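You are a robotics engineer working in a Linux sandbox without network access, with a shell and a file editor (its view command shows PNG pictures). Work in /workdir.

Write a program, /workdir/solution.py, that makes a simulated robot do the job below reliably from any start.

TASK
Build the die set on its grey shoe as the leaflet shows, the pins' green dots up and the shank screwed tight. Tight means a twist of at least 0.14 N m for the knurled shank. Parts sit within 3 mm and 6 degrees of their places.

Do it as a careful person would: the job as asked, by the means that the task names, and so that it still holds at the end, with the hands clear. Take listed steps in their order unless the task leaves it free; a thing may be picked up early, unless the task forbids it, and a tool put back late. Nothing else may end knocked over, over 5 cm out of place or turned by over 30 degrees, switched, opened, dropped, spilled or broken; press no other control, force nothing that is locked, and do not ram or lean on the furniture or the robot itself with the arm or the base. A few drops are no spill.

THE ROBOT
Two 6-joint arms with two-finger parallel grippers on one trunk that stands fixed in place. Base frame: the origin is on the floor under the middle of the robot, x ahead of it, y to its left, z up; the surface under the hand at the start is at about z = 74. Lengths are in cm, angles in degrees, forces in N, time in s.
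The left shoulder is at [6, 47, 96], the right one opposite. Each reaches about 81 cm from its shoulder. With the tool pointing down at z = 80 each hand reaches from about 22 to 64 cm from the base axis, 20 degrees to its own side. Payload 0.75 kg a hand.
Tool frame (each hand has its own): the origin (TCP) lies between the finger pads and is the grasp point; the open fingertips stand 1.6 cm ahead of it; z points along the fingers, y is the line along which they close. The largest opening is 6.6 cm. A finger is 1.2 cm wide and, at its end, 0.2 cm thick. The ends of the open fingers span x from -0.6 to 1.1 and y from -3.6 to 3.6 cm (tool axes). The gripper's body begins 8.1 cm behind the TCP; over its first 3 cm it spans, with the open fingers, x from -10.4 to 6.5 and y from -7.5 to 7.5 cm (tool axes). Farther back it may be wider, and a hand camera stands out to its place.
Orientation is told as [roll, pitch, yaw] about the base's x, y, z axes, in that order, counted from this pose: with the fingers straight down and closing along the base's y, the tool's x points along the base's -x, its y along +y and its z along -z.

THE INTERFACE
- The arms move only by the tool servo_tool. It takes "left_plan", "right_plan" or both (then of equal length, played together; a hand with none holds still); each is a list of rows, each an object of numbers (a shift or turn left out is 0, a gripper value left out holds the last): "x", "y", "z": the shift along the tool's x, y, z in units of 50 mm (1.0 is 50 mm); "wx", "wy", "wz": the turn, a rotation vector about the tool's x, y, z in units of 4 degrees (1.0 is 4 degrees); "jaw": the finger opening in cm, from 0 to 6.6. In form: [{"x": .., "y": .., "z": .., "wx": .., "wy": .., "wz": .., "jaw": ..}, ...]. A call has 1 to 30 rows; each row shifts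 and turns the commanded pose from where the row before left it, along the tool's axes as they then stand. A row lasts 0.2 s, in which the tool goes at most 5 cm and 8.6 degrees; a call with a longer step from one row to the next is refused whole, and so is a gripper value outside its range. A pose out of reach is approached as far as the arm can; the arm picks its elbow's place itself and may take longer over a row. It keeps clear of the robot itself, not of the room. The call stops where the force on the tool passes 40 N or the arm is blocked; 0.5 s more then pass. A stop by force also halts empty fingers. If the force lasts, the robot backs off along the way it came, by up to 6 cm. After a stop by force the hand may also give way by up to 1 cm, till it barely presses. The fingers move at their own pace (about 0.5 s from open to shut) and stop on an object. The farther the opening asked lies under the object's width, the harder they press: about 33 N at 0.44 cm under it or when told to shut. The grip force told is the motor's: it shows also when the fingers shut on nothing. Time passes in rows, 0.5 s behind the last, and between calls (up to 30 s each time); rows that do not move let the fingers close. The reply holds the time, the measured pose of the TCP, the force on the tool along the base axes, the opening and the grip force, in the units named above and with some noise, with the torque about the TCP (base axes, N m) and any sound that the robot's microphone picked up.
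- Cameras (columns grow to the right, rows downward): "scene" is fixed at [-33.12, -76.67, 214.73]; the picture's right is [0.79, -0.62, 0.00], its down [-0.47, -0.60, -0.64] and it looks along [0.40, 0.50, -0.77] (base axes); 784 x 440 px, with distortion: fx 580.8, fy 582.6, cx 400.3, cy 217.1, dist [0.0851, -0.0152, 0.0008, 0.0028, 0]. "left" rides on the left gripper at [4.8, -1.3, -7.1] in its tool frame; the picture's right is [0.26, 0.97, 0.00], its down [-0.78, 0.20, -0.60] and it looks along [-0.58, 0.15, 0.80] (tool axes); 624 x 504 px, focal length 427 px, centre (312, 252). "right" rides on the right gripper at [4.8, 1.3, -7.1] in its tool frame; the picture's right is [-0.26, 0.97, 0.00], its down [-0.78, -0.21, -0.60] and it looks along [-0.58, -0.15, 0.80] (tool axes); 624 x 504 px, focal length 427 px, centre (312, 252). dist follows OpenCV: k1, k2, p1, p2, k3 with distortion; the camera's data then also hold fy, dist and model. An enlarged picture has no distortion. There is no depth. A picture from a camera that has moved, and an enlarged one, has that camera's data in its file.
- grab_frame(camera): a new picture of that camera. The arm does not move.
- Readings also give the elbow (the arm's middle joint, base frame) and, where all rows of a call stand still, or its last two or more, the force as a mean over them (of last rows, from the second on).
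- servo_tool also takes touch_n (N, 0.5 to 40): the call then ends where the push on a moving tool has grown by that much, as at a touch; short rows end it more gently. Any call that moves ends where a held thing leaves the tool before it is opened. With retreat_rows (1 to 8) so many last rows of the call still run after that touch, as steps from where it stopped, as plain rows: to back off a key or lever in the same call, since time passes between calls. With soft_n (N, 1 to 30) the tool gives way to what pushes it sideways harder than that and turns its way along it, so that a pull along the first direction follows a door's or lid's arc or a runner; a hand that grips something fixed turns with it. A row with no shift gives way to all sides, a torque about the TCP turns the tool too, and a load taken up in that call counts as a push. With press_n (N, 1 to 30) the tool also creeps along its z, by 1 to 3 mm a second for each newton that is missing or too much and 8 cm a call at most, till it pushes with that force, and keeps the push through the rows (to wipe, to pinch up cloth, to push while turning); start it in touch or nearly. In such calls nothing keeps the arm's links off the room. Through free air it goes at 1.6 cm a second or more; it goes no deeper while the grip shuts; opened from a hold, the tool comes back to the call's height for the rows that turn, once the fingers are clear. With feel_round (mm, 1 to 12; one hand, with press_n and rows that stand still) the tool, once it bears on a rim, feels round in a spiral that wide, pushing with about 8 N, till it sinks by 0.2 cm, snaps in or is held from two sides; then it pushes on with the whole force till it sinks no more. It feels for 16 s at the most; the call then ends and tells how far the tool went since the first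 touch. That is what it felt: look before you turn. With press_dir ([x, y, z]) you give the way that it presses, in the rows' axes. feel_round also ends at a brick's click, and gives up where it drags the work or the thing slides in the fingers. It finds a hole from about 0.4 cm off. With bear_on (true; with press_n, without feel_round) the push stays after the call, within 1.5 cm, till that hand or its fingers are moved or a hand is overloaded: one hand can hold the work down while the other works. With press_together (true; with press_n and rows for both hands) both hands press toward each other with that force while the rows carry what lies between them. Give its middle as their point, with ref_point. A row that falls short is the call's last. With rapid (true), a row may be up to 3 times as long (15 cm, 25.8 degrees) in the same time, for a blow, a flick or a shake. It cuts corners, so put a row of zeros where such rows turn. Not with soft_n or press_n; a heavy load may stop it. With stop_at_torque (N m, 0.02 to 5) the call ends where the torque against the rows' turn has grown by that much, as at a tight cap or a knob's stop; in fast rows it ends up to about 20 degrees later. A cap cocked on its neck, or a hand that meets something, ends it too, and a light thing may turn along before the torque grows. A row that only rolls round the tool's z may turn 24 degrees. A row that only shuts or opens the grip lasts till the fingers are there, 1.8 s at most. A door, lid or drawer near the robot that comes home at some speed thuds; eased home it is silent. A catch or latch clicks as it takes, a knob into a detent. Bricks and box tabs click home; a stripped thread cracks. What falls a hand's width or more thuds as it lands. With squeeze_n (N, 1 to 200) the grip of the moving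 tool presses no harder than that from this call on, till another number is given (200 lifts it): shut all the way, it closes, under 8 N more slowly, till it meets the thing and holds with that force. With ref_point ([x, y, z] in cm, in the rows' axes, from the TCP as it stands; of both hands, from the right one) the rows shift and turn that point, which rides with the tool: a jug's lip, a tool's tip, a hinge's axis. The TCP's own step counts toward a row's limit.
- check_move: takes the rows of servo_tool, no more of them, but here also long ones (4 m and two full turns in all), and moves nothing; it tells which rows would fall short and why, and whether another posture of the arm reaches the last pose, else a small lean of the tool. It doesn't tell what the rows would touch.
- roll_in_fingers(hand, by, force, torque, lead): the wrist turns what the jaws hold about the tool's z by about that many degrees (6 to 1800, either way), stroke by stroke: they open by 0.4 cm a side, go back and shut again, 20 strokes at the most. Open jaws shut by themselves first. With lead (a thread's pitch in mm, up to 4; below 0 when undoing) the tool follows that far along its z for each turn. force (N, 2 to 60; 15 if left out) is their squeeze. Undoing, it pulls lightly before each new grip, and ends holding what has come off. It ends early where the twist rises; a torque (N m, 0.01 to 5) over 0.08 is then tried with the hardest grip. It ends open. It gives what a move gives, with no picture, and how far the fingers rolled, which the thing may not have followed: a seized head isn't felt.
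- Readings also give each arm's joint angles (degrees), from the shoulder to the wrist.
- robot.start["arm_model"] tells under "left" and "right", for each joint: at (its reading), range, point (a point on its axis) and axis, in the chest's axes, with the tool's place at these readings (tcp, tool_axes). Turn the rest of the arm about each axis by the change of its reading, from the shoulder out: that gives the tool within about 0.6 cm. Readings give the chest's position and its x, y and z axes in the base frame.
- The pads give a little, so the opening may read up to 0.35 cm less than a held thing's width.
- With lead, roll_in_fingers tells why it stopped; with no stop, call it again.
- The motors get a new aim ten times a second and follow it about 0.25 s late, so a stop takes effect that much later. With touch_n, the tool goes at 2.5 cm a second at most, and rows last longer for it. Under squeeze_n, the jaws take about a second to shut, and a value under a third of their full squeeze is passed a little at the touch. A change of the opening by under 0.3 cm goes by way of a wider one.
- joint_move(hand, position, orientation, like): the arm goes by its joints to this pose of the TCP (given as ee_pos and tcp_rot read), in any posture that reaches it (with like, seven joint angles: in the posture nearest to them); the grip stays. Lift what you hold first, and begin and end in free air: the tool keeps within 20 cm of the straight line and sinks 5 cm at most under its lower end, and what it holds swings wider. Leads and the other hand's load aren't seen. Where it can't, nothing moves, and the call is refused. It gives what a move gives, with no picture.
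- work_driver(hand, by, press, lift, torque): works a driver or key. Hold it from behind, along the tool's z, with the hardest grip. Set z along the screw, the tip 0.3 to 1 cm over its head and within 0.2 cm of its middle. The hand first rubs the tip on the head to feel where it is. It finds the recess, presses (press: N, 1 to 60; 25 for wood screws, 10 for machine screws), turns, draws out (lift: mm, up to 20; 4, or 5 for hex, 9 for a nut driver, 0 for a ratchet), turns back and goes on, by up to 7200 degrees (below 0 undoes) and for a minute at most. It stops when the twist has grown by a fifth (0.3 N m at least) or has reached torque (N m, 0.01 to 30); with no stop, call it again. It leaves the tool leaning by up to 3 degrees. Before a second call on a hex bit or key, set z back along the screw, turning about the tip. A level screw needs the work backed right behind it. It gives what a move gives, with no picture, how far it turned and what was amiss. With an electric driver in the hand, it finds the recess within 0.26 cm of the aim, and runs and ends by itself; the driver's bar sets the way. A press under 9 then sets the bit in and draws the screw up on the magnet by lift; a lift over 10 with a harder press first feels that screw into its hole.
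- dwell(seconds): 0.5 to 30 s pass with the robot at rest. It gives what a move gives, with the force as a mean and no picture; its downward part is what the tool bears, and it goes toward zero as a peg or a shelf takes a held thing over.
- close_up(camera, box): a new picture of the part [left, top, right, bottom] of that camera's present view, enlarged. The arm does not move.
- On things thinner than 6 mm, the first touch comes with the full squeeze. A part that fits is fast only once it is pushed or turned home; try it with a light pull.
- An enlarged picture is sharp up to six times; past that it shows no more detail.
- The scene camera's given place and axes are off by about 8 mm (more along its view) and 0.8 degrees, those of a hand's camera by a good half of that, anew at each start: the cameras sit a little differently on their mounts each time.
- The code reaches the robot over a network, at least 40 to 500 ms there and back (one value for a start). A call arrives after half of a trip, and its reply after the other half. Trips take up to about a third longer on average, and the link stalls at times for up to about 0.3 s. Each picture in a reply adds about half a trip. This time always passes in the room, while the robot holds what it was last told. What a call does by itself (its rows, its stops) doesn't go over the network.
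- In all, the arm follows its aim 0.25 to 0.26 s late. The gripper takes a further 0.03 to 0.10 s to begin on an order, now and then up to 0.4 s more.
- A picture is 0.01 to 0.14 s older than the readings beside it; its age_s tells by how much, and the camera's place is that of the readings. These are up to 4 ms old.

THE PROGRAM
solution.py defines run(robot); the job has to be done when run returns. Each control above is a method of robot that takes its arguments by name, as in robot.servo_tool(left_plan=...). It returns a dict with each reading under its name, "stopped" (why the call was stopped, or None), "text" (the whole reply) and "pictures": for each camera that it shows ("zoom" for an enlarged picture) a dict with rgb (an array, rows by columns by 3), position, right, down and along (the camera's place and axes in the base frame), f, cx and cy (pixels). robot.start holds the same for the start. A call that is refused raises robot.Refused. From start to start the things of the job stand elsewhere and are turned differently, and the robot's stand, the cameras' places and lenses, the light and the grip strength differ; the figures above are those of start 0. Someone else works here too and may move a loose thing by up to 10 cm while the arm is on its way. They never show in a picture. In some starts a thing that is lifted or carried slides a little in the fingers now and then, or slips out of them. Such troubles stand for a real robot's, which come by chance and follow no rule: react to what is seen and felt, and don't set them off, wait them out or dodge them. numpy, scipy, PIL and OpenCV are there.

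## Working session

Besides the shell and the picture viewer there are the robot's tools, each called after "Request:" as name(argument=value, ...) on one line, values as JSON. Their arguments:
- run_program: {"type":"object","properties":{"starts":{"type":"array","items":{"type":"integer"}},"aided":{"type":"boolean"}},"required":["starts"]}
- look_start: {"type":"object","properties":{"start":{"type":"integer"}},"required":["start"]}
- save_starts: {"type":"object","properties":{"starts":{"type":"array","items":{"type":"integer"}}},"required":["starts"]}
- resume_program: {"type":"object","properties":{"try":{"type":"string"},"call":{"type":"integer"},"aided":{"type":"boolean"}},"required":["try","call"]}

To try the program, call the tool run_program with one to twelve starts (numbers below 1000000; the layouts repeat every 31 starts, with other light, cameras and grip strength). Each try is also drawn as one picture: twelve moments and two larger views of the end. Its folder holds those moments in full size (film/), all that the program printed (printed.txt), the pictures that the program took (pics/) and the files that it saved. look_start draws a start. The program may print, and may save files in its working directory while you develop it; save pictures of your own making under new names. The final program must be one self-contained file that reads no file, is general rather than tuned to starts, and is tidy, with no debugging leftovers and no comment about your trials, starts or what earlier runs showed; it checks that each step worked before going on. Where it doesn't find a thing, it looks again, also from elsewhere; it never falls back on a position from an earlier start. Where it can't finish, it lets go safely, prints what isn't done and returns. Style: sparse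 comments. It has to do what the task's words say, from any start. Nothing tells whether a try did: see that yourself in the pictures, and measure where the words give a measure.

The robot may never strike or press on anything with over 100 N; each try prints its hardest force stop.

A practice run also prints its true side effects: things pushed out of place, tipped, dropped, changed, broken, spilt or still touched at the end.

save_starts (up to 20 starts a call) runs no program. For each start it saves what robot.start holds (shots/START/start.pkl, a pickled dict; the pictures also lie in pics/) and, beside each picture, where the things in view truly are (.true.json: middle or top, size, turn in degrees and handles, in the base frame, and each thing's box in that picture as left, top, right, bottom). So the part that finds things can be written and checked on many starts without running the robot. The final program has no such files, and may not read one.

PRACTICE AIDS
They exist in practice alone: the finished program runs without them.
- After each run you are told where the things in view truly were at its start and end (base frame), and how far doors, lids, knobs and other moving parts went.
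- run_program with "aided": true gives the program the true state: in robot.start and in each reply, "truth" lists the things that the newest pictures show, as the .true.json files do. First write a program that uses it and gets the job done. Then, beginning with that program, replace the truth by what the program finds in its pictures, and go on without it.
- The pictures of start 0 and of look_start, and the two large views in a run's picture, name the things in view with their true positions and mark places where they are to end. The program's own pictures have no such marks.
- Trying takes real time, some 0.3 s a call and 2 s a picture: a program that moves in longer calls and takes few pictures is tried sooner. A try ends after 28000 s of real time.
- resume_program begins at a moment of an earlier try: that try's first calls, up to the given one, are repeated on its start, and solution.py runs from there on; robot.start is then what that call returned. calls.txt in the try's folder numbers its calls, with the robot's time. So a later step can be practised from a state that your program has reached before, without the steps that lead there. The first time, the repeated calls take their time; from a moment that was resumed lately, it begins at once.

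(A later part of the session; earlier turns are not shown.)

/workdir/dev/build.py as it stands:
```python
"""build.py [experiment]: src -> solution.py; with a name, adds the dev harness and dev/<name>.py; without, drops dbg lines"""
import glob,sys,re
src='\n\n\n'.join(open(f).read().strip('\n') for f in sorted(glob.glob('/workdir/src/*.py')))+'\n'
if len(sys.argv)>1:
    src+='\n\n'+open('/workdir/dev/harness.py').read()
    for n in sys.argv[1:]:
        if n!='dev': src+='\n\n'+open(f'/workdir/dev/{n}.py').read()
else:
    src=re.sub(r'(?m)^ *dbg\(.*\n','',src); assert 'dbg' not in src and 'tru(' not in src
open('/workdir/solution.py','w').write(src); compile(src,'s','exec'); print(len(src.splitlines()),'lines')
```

```bash
cd /workdir; ls; wc -l src/*
```

```text
dev
final_037.py
pics
runs
shots
solution.py
src
src_031
src_034
src_035
src_037
src_038
start0
v
    89 src/a_geometry.py
   187 src/b_shapes.py
   219 src/c_view.py
   248 src/d_arm.py
   559 src/e_map.py
   220 src/f_plan.py
   469 src/g_job.py
  1991 total
```

```bash
cd /workdir; python3 dev/build.py; wc solution.py; sed -n 1,520p solution.py
```

```text
1980 lines
 1980 12931 99373 solution.py
"""Builds the die set: finds the parts with the hand cameras and sets them in one by one."""
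import collections
import contextlib
import copy
import itertools

import cv2
import numpy as np

DEG = np.pi / 180
UP = np.array([0.0, 0.0, 1.0])
DOWN = np.diag([-1.0, 1.0, -1.0])
TABLE = 74.0


class Trouble(Exception):
    """A step did not work out."""


# ---------------------------------------------------------------- geometry

def norm(v):
    return np.linalg.norm(v, axis=-1)


def unit(v):
    v = np.asarray(v, float)
    return v / np.maximum(norm(v), 1e-12)[..., None]


def rot(v):
    return cv2.Rodrigues(np.array(v, float))[0]


def rot_y(a):
    return rot([0, a, 0])


def rot_z(a):
    return rot([0, 0, a])


def wrap(a, period=2 * np.pi):
    return (a + period / 2) % period - period / 2


def pose(p, R=None):
    T = np.eye(4)
    T[:3, 3] = p
    if R is not None:
        T[:3, :3] = R
    return T


def inv(T):
    return pose(-T[:3, :3].T @ T[:3, 3], T[:3, :3].T)


def apply(T, X):
    return np.asarray(X, float) @ T[:3, :3].T + T[:3, 3]


def shifted(T, d):
    return pose(T[:3, 3] + d, T[:3, :3])


def nudged(T, d):
    """T shifted by d[:3] and turned about its own origin by d[3:]."""
    return pose(T[:3, 3] + d[:3], rot(d[3:6]) @ T[:3, :3])


def gap(A, B):
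    """The nudge that takes A to B."""
    return np.r_[B[:3, 3] - A[:3, 3], cv2.Rodrigues(B[:3, :3] @ A[:3, :3].T)[0].ravel()]


def yaw_of(T):
    return np.arctan2(T[1, 0], T[0, 0])


def lean_of(T):
    return np.arccos(np.clip(T[2, 2], -1, 1))


def hand_axes(heading, lean=0.0):
    """Fingers down, leaning outward along the heading, closing level."""
    return rot_z(heading) @ rot_y(-lean) @ DOWN


# ---------------------------------------------------------------- the parts

class Shape:
    """A part, upright, with its origin in the middle of its foot.

    drums: (r, z0, z1); box: (half length, half width, height); bores: (x, y, r, floor);
    rings: round edges (x, y, r, z[, fillet]); patch: a ring (r0, r1, z) of the part's colour;
    flank: the first drum's colour; lying: by how many degrees the part may lean when it lies on its side;
    marks: ranges of x, y and z within which it may show further edges.
    """

    def __init__(self, colour, patch, drums=(), box=None, bores=(), rings=(), flank=None, lying=(90,), marks=()):
        self.colour, self.patch, self.drums = colour, patch, drums
        self.box, self.bores, self.rings = box, bores, rings
        self.flank, self.lying, self.marks = flank or colour, lying, marks
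        self.height = max([d[2] for d in drums] + [box[2] if box else 0])
        self.radius = np.hypot(*box[:2]) if box else max(d[0] for d in drums)
        self.span = np.hypot(self.radius, self.height / 2)
        hull = [(r * np.cos(a), r * np.sin(a), z) for r, z0, z1 in drums
                for z in np.linspace(z0, z1, 2 + int(z1 - z0) // 2) for a in np.arange(12) * 30 * DEG]
        if box:
            hull += itertools.product(np.linspace(-box[0], box[0], 9), (-box[1], 0, box[1]), (0, box[2]))
        self.hull = np.array(hull)

    def resting(self, xy, level=TABLE, lean=0.0, yaw=0.0, spin=0.0):
        """Its pose with the middle over xy and the lowest point on that level."""
        R = rot_z(yaw) @ rot_y(lean) @ rot_z(spin)
        return pose([*(xy - R[:2, 2] * self.height / 2), level - (self.hull @ R[2]).min()], R)

    def distance(self, X):
        """About how far the points lie outside the part, bores filled."""
        r, z = np.hypot(X[..., 0], X[..., 1]), X[..., 2]
        outs = [(r - R, np.maximum(z0 - z, z - z1)) for R, z0, z1 in self.drums]
        if self.box:
            a, b, h = self.box
            outs.append((np.maximum(abs(X[..., 0]) - a, abs(X[..., 1]) - b), np.maximum(-z, z - h)))
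        return np.min([np.maximum(*out) for out in outs], axis=0)

    def holds(self, X, grow):
        inside = self.distance(X) < grow
        for x, y, r, floor in self.bores:
            inside &= (np.hypot(X[..., 0] - x, X[..., 1] - y) > r - grow) | (X[..., 2] < floor + grow)
        return inside

    def edges(self, eye, step):
        """Points and tangents along each edge or outline that may show from the eye."""
        found = []

        def line(a, b):
            a, b = np.array(a, float), np.array(b, float)
            n = max(2, int(norm(b - a) / step))
            found.append((a + (b - a) * ((np.arange(n) + 0.5) / n)[:, None], np.tile(unit(b - a), (n, 1))))

        for x, y, r, z, *fillet in self.rings:
            phi = np.linspace(0, 2 * np.pi, max(12, int(2 * np.pi * r / step)), endpoint=False)
            out = np.c_[np.cos(phi), np.sin(phi), 0 * phi]
            X, along = r * out + [x, y, z], np.cross(UP, out)
            if fillet:
                n = unit(np.cross(along, X - eye))
                n *= np.sign((n * (out + UP)).sum(1))[:, None]
                rim = (n[:, 2] > 0) & ((n * out).sum(1) > 0)
                X, along = (X + fillet[0] * n)[rim], along[rim]
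            found.append((X, along))
        for r, z0, z1 in (d for d in self.drums if d[2] - d[1] > 0.7):
            half = np.arccos(min(1.0, r / (np.hypot(*eye[:2]) + 1e-9)))
            for phi in np.arctan2(eye[1], eye[0]) + np.array([half, -half]):
                line([r * np.cos(phi), r * np.sin(phi), z0 + 0.1], [r * np.cos(phi), r * np.sin(phi), z1 - 0.1])
        if self.box:
            a, b, h = self.box
            corners = np.array([(a, b), (-a, b), (-a, -b), (a, -b)])
            facing = [eye[1] > b, eye[0] < -a, eye[1] < -b, eye[0] > a]
            for i, (p, q) in enumerate(zip(corners, np.roll(corners, -1, 0))):
                line([*p, h], [*q, h])
                if facing[i]:
                    line([*p, 0.03], [*q, 0.03])
                if facing[i] or facing[i - 1]:
                    line([*p, 0.1], [*p, h - 0.1])
        return found

    def patch_points(self):
        r0, r1, z = self.patch
        k = np.arange(90)
        r = np.sqrt(r0 ** 2 + (r1 ** 2 - r0 ** 2) * (k + 0.5) / len(k))
        X = np.c_[r * np.cos(2.4 * k), r * np.sin(2.4 * k), np.full(len(k), z)]
        return X[self.holds(X - 0.2 * UP, -0.1)] if self.box else X

    def flank_points(self):
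        r, z0, z1 = self.drums[0]
        k = np.arange(90)
        return np.c_[r * np.cos(2.4 * k), r * np.sin(2.4 * k), z0 + (z1 - z0) * (k + 0.5) / len(k)]


PIN_X, ROW_Y, POST_Y = 5.6, 1.7, -3.1
SHOE_BORES = [(-PIN_X, ROW_Y, 1.1, 0.5), (PIN_X, ROW_Y, 1.1, 0.5), (0, ROW_Y, 1.21, 1.5), (0, POST_Y, 0.59, 1.3)]
SHAPES = {
    "shoe": Shape("slate", (0, 9, 2.45), box=(8.48, 4.98, 2.45), bores=SHOE_BORES,
                  rings=[(x, y, r, 2.36) for x, y, r, _ in SHOE_BORES], marks=[((-3.5, 3.5), (-5,), (0, 2.4))]),
    "holder": Shape("white", (0, 9, 3.96), box=(9.0, 2.5, 3.96), bores=[(0, 0, 0.64, 1.0)],
                    rings=[(0, 0, 0.64, 3.89)], marks=[((x - 1.3, x + 1.3), (-1.3, 1.3), (4,)) for x in (-6, 6)]),
    "plate": Shape("steel", (1.5, 8, 1.36), box=(8.0, 2.5, 1.36), drums=[(1.3, 1.4, 2.26)],
                   bores=[(-PIN_X, 0, 1.51, -1), (PIN_X, 0, 1.51, -1), (0, 0, 0.55, -1)],
                   rings=[(-PIN_X, 0, 1.51, 1.27), (PIN_X, 0, 1.51, 1.27), (0, 0, 0.55, 2.19), (0, 0, 1.3, 2.24)],
                   flank="sheen", lying=()),
    "button": Shape("steel", (0.6, 1.4, 2.0), drums=[(1.49, 0.9, 1.98), (1.19, 0, 0.9)], bores=[(0, 0, 0.41, -1)],
                    rings=[(0, 0, 1.47, 1.96), (0, 0, 1.49, 0.91), (0, 0, 0.41, 1.92), (0, 0, 1.17, 0.05),
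                           (0, 0, 0.41, 0.02)], flank="sheen", lying=(90, 71.5)),
    "post": Shape("red", (0, 0.8, 3.3), drums=[(0.89, 1.1, 3.26), (0.58, 0, 1.1)],
                  rings=[(0, 0, 0.87, 3.22), (0, 0, 0.88, 1.14), (0, 0, 0.55, 0.05)]),
    "pin": Shape("green", (0, 0.38, 7.2), drums=[(1.09, 0, 6.65), (0.6, 6.65, 7.2)], flank="sheen",
                 rings=[(0, 0, 0.47, 7.19), (0, 0, 1.08, 0.05), (0, 0, 0.58, 6.66, 0.5), (0, 0, 1.1, 1.75)]),
    "spring": Shape("blue", (1.25, 1.6, 2.2), drums=[(1.66, 0, 2.18)], bores=[(0, 0, 1.2, -1)],
                    rings=[(0, 0, 1.67, 2.15), (0, 0, 1.19, 2.17), (0, 0, 1.65, 0.02), (0, 0, 1.22, 0.03)]),
    "bush": Shape("brass", (1.15, 1.45, 2.0), drums=[(1.83, 0, 0.48), (1.49, 0.48, 1.9)], bores=[(0, 0, 1.11, -1)],
                  rings=[(0, 0, 1.47, 1.84), (0, 0, 1.11, 1.9), (0, 0, 1.83, 0.45), (0, 0, 1.82, 0.03),
                         (0, 0, 1.11, 0.11)], lying=(103.5,)),
    "punch": Shape("black", (0, 0.8, 4.9), drums=[(0.89, 3.74, 4.87), (0.58, 1.4, 3.74), (0.39, 0, 1.4)],
                   rings=[(0, 0, 0.88, 4.84), (0, 0, 0.87, 3.76), (0, 0, 0.57, 1.44), (0, 0, 0.39, 0.02)],
                   lying=(82.5,)),
    "shank": Shape("black", (0, 0.9, 4.85), drums=[(1.77, 0, 2.62), (0.97, 2.62, 4.83)],
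                   rings=[(0, 0, 0.96, 4.78), (0, 0, 1.76, 2.59), (0, 0, 1.76, 0.08), (0, 0, 1.45, 0)],
                   lying=(110, 90)),
}


class Body:
    """A part with its pose T, its slot in the map's state and, once built in, its seat on the shoe."""

    def __init__(self, kind, T):
        self.kind, self.shape, self.T = kind, SHAPES[kind], T
        self.slot, self.seat = None, None
        self.score, self.fit, self.edge, self.shown, self.credit = 0.0, 0.0, 0, 0.0, 0.0
        self.misses, self.checked = 0, False

    @property
    def xy(self):
        return self.middle[:2]

    @property
    def middle(self):
        return apply(self.T, [0, 0, self.shape.height / 2])

    @property
    def hull(self):
        return apply(self.T, self.shape.hull)

    @property
    def rest(self):
        """Of the leans (degrees) with which it can rest on a flat surface, the nearest."""
        return min((0, *self.shape.lying, 180), key=lambda angle: abs(angle - lean_of(self.T) / DEG))

    @property
    def glints(self):
        """Whether it lies on the bench with highlights that outshine its outline."""
        return self.kind in ("pin", "button", "punch") and abs(self.T[2, 2]) < 0.6 and self.middle[2] < TABLE + 2.8

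    def finish(self):
        """The colour by which it is known as it stands or lies, and points of it that have that colour."""
        if lean_of(self.T) < 35 * DEG:
            return self.shape.colour, self.shape.patch_points()
        return self.shape.flank, self.shape.patch_points() if self.shape.box else self.shape.flank_points()

    def distance(self, X):
        return self.shape.distance(apply(inv(self.T), X))

    def turned(self, angle):
        """Its pose after a turn about the upright through its middle."""
        return pose(self.middle, rot_z(angle)) @ shifted(self.T, -self.middle)

    def reversed(self):
        """Its pose with the two ends changed over."""
        return self.T @ pose(self.shape.height * UP, DOWN)

    def hides(self, eye, X, grow):
        """Which of the points it covers, seen from the eye."""
        reach = self.shape.span + 0.3
        ray, hidden = unit(eye - X), np.zeros(len(X), bool)
        nearest = ((self.middle - X) * ray).sum(1)
        half = np.sqrt(np.maximum(reach ** 2 - norm(X + ray * nearest[:, None] - self.middle) ** 2, 0))
        near = (half > 0) & (nearest + half > 0.1)
        if near.any():
            start, end = np.maximum(nearest - half, 0.08)[near], (nearest + half)[near]
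            t = start[:, None] + (end - start)[:, None] * np.linspace(0, 1, 28) ** 1.6
            P = X[near, None] + ray[near, None] * t[..., None]
            hidden[near] = self.shape.holds(apply(inv(self.T), P), grow).any(1)
        return hidden


# ---------------------------------------------------------------- pictures

TIP_Z = 1.62
PAD = np.array([0.24, 0.0, TIP_Z - 0.3])
# A finger's outline, with y counted outward from its tip's inner edge.
FINGER_LINES = np.array([[(-0.25, 0, TIP_Z), (0.72, 0, TIP_Z)], [(-1.92, 0.45, -3), (-0.25, 0, TIP_Z)],
                         [(0.72, 0.22, TIP_Z), (1.46, 1.78, -2)]])
# The finger's faces as rows (a, b, c, d): inside, a x + b y + c (z - TIP_Z) + d < 0.
FINGER_FACES = np.array([(0, 0, 1, 0), (0, -1, -0.097, 0), (0, 1, 0.44, -0.22),
                         (-1, 0, 0.362, -0.25), (1, 0, 0.225, -0.72)])


def ramp(x, a, b):
    return np.clip((x - a) / (b - a), 0, 1)


def sample(image, uv):
    uv = uv.astype(np.float32)
    return cv2.remap(image, uv[..., 0], uv[..., 1], cv2.INTER_LINEAR, borderMode=cv2.BORDER_REPLICATE)


class View:
    """A hand camera's picture, with the best guess T of where the camera was."""

    def __init__(self, picture, mount, jaw, tint=None):
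        self.rgb = cv2.GaussianBlur(picture["rgb"].astype(np.float32), (0, 0), 0.8)
        self.f, self.centre = picture["f"], np.array([picture["cx"], picture["cy"]]) - 0.5
        self.size = np.array(self.rgb.shape[1::-1])
        u, _, v = np.linalg.svd(np.array([picture["right"], picture["down"], picture["along"]], float).T)
        self.told = pose(picture["position"], u @ v)
        self.T, self.mount, self.jaw, self.arm, self.read = self.told, mount, jaw, None, None
        hue = np.log(self.rgb + 8)
        self.tones = {False: np.log(self.rgb + 25), True: 2.5 * hue - 2.4 * hue.mean(2, keepdims=True)}
        self.tint = self.bench_tint(tint)
        self.colours, self.grains, self.heed = {}, {}, np.ones(self.rgb.shape[:2], np.float32)

    @property
    def eye(self):
        return self.T[:3, 3]

    @property
    def tool(self):
        return self.T @ inv(self.mount)

    def chroma(self):
        r, g, b = np.log(self.rgb + 6).transpose(2, 0, 1)
        return np.dstack([r - g, b - g, g])

    def bench_tint(self, earlier):
        """The bench's chroma and brightness, against which all colours are judged."""
        c = self.chroma()[::4, ::4].reshape(-1, 3)
        green = (c[:, 0] + c[:, 1] < -0.24) & (c[:, 0] + c[:, 1] > -0.8) & (c[:, 2] > 3.9)
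        green &= abs(c[:, 0] - c[:, 1]) < 0.6
        if green.mean() < 0.04 and earlier is not None:
            return earlier
        return np.median(c[green] if green.any() else c, axis=0)

    def colour(self, name):
        """How much each pixel looks like the named finish, from 0 to 1."""
        if not self.colours:
            a, b, light = (self.chroma() - self.tint).astype(np.float32).transpose(2, 0, 1)
            grey = ramp(a + b, 0.16, 0.3) * ramp(abs(a - b), 0.55, 0.35) * ramp(a + b, 1.1, 0.85)
            self.colours = {
                "blue": ramp(b - a, 0.45, 0.75) * ramp(b, 0.25, 0.45),
                "red": ramp(a, 0.6, 0.85) * ramp(b, -0.2, 0.0),
                "brass": ramp(a - b, 0.25, 0.5) * ramp(a, 0.12, 0.25) * ramp(b, 0.1, -0.05),
                "green": ramp(-a, 0.08, 0.25) * ramp(b, 0.15, 0.03),
                "black": ramp(light, -0.25, -0.55) * ramp(abs(a - b), 0.55, 0.35) * ramp(a + b, 0.05, 0.2),
                "slate": grey * ramp(light, 0.3, 0.0) * ramp(light, -1.9, -1.5) * ramp(b - a, -0.08, 0.0),
                "white": grey * ramp(light, -0.3, 0.0),
                "steel": grey * ramp(light, -1.0, -0.6),
                "sheen": ramp(a + b, 0.05, 0.16) * ramp(abs(a - b), 0.5, 0.3) * ramp(light, -1.0, -0.6),
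                "bench": ramp(np.hypot(a, b), 0.2, 0.12) * ramp(light, -1.3, -0.9),
            }
        return self.colours[name]

    def project(self, X):
        c = apply(inv(self.T), X)
        return self.f * c[..., :2] / np.maximum(c[..., 2:], 0.5) + self.centre

    def depth(self, X):
        return (X - self.eye) @ self.T[:3, 2]

    def on_level(self, uv, z):
        """Where the pixels' rays meet the height z."""
        uv = (np.asarray(uv, float) - self.centre) / self.f
        ray = np.concatenate([uv, np.ones_like(uv[..., :1])], -1) @ self.T[:3, :3].T
        return self.eye + ray * (z - self.eye[2]) / np.minimum(ray[..., 2:], -0.05)

    def shows(self, X, margin=0.08):
        """Which points lie in the picture and not behind a finger."""
        uv = self.project(X)
        seen = (uv > 3).all(1) & (uv < self.size - 4).all(1) & (self.depth(X) > 1)
        eye, P = self.mount[:3, 3], apply(inv(self.tool), X)
        for side in (1, -1):
            a, b = ((Q * [1, side, 1] - [0, self.jaw / 2, TIP_Z]) @ FINGER_FACES[:, :3].T
                    + FINGER_FACES[:, 3] - margin for Q in (eye, P))
            t = a / np.where(abs(a - b) < 1e-9, 1e-9, a - b)
            enters, leaves = np.where(a > b, t, 0).max(1), np.where(a < b, t, 1).min(1)
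            seen &= np.maximum(enters, 0) >= np.minimum(leaves, 1)
        return seen

    def visible(self, body, X, others):
        seen = self.shows(X)
        for other in [body] + [o for o in others if o is not body]:
            if seen.any():
                seen[seen] = ~other.hides(self.eye, X[seen], -0.045 if other is body else 0.03)
        return seen

    def normals(self, X, along):
        """The pixels of edge points, the edges' normals there and how little they are foreshortened."""
        uv = self.project(X)
        t = (self.project(X + 0.01 * along) - uv) * 100
        return uv, unit(t)[:, ::-1] * [1, -1], norm(t) * self.depth(X) / self.f

    def outline(self, body, others=()):
        """The body's visible edge points and tangents, in its own axes."""
        step = np.clip(4 * self.depth(body.middle) / self.f, 0.15, 0.4) * (1.5 if body.shape.box else 1)
        X, along = map(np.vstack, zip(*body.shape.edges(apply(inv(body.T), self.eye), step)))
        W = apply(body.T, X)
        keep = self.visible(body, W, others) & (self.normals(W, along @ body.T[:3, :3].T)[2] > 0.2)
        return X[keep], along[keep]

    def find_edges(self, tone, uv, n, spread):
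        """How far along each normal the likeliest edge lies, and how clear it is (0 to 1)."""
        k = np.arange(-np.ceil(2.5 * spread) - 2, np.ceil(2.5 * spread) + 2.1, 0.5)
        line, side = uv[:, None] + n[:, None] * k[:, None], (n[:, ::-1] * [1, -1])[:, None]
        profile = sum(sample(tone, line + s * side) for s in (-2, -1, 0, 1, 2)) / 5
        slope = profile[:, 3:] - profile[:, :-3]
        mean = slope.mean(2, keepdims=True)
        power = np.sqrt(mean[..., 0] ** 2 + 2 * ((slope - mean) ** 2).sum(2)) / 1.5
        a, b, c = power[:, :-2], power[:, 1:-1], power[:, 2:]
        at = k[1:-4] + 0.75 + 0.25 * np.clip((c - a) / np.maximum(2 * b - a - c, 1e-6), -1, 1)
        merit = np.where((b >= a) & (b > c), np.maximum(b - 0.006, 0), 0) ** 0.7 * np.exp(-0.5 * (at / spread) ** 2)
        best = np.arange(len(uv)), merit.argmax(1)
        return at[best], ramp(b[best], 0.008, 0.035) * (merit[best] > 0)

    def pulls(self, body, outline, spread):
        """Weighted rows (points, gradients, misses) that draw an outline onto the picture's edges."""
        X = apply(body.T, outline[0])
        uv, n, _ = self.normals(X, outline[1] @ body.T[:3, :3].T)
        spread = max(spread, 0.12 * body.glints * self.f / self.depth(body.middle))
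        miss, clear = self.find_edges(self.tones[body.glints], uv, n, spread)
        z = self.depth(X)
        g = np.c_[n, -(n * (uv - self.centre)).sum(1) / self.f] @ self.T[:3, :3].T * (self.f / z)[:, None]
        noise = np.hypot(0.25 * spread, 0.02 * self.f / z)
        fits = clear / (1 + (miss / (1.5 * noise)) ** 2) ** 2
        share = min(1.0, (36 if body.shape.box else 14) / len(X))
        w = np.sqrt(fits * share) / noise
        return X, g * w[:, None], miss * w, float(np.mean(clear * (abs(miss) < 2 * noise)))

    def grain(self, scale, by_hue=False):
        """The picture's edges at that scale, as the cosine and sine of twice their angle."""
        if (scale, by_hue) not in self.grains:
            tone = cv2.resize(self.tones[by_hue], None, fx=scale, fy=scale, interpolation=cv2.INTER_AREA)
            gx, gy = (cv2.Sobel(tone, cv2.CV_32F, i, 1 - i) / 8 for i in (1, 0))
            xx, yy, xy = (gx * gx).mean(2), (gy * gy).mean(2), (gx * gy).mean(2)
            weight = cv2.resize(self.heed, xx.shape[::-1], interpolation=cv2.INTER_AREA) / (xx + yy + 6e-4)
            self.grains[scale, by_hue] = [(xx - yy) * weight, 2 * xy * weight]
        return self.grains[scale, by_hue]

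    def without(self, known, heed):
        """This view, blind where heed is 0 and to the edges that the known bodies explain."""
        rest, a = copy.copy(self), np.arange(16) * np.pi / 8
        rest.grains, rest.heed = {}, cv2.resize(heed.astype(np.float32), self.size.tolist())
        for body in (b for b in known if self.depth(b.hull).min() > 1):
            shape, patches = body.shape, [body.shape.hull]
            if shape.box:
                patches = [np.array([P - 0.3 * t, P + 0.3 * t]) for P, t in zip(*self.outline(body))]
                patches += [np.c_[x + r * np.cos(a), y + r * np.sin(a), z + 0 * a] for x, y, r, z in shape.rings]
                patches += [list(itertools.product(*mark)) for mark in shape.marks]
            for X in patches:
                corners = cv2.convexHull(np.rint(self.project(apply(body.T, X))).astype(np.int32))
                cv2.fillConvexPoly(rest.heed, corners, 0)
                cv2.polylines(rest.heed, [corners], True, 0, int(0.25 * self.f / self.depth(body.middle)) + 3)
        return rest

    def search(self, body, reach, others=(), turns=(0.0,), detail=None, by_hue=True):
        """Slides the body's outline and colour over the picture, up to reach pixels, at detail pixels a cm.

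        Gives the best score (0 to 1), the shift in pixels and the turn about the upright.
        """
        X, along = self.outline(body, others)
        if len(X) < 8:
            return 0.0, np.zeros(2), 0.0
        finish, patch = body.finish()
        patch = patch[self.visible(body, apply(body.T, patch), others)]
        detail = detail or (7 if body.shape.box or body.glints else 13)
        scale = min(1.0, 0.05 * max(1, round(20 * detail * self.depth(body.middle) / self.f)))
        colour = cv2.resize(self.colour(finish), None, fx=scale, fy=scale, interpolation=cv2.INTER_AREA)
        r = int(reach * scale) + 1
        maps = [np.pad(m, r + 2) for m in self.grain(scale, by_hue and body.glints) + [colour]]

        def slide(image, uv, weights):
            total = np.zeros((2 * r + 1, 2 * r + 1), np.float32)
            at = np.clip(np.rint((uv + 0.5) * scale - 0.5), -2, np.array(colour.shape[::-1]) + 1).astype(int) + 2
            for (u, v), w in zip(at, weights):
                total += w * image[v:v + 2 * r + 1, u:u + 2 * r + 1]
            return total / max(1, len(at))

        k = np.arange(-r, r + 1) / r
        far = 0.06 * (k[:, None] ** 2 + k ** 2)
        best = (-1.0, np.zeros(2), 0.0)
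        for turn in turns:
            T = body.turned(turn)
            uv, n, _ = self.normals(apply(T, X), along @ T[:3, :3].T)
            score = slide(maps[0], uv, n[:, 0] ** 2 - n[:, 1] ** 2) + slide(maps[1], uv, 2 * n[:, 0] * n[:, 1])
            if len(patch) > 5:
                score *= 0.35 + 0.65 * ramp(slide(maps[2], self.project(apply(T, patch)), np.ones(len(patch))), 0, 0.6)
            v, u = np.unravel_index((score - far).argmax(), score.shape)
            if score[v, u] > best[0]:
                best = (float(score[v, u]), np.array([u - r, v - r]) / scale, turn)
        return best

    def draw_on(self, body, reach, *options):
        """Moves the body on its level, by up to so many cm, to where the search finds it."""
        uv = self.project(body.middle)
        body.score, slid, turn = self.search(body, reach * self.f / max(8.0, self.depth(body.middle)), *options)
        body.T = shifted(body.turned(turn), self.on_level(uv + slid, body.middle[2]) - body.middle)


# ---------------------------------------------------------------- the arms

OPEN = 6.6
# How far each joint's aim leads it when it has just moved, and how far at the most before it moves.
LEAD = np.array([0.17, 0.85, 0.33, 0.15, 0.1, 0.17]) * DEG
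STICK = np.array([0.4, 1.1, 0.6, 0.6, 0.5, 0.6]) * DEG
WHOLE_ARM, WRIST, SHOULDER = [1] * 6, [0, 0, 0, 1, 1, 1], [0, 1, 0, 0, 0, 0]
# How far each joint gives, in radians per N cm.
SOFTNESS = DEG / np.array([150, 240, 210, 20, 38, 12])
# The upper front edge (x, z) of the room round its own stand that the robot keeps the hands out of.
STAND = np.array([16.9, 83.4])
# What is unknown about an arm: joint zeros, give under weight, base shift, camera mount, the rest.
ARM_SPREAD = np.r_[np.array([1, 0.8, 0.8, 2.5, 2.5, 2.5, 0.3, 0.3, 0.4]) * DEG, [0.6] * 3,
                   [0.4] * 3, [0.5 * DEG] * 3, [0.05] * 3, [0.15 * DEG] * 3]
MOUNT, REST = slice(12, 18), slice(18, 24)


class Arm:
    """One arm: its readings, its aim, and what has been learnt about where it truly is."""

    def __init__(self, robot, side):
        self.robot, self.side = robot, side
        self.sign = 1 if side == "left" else -1
```

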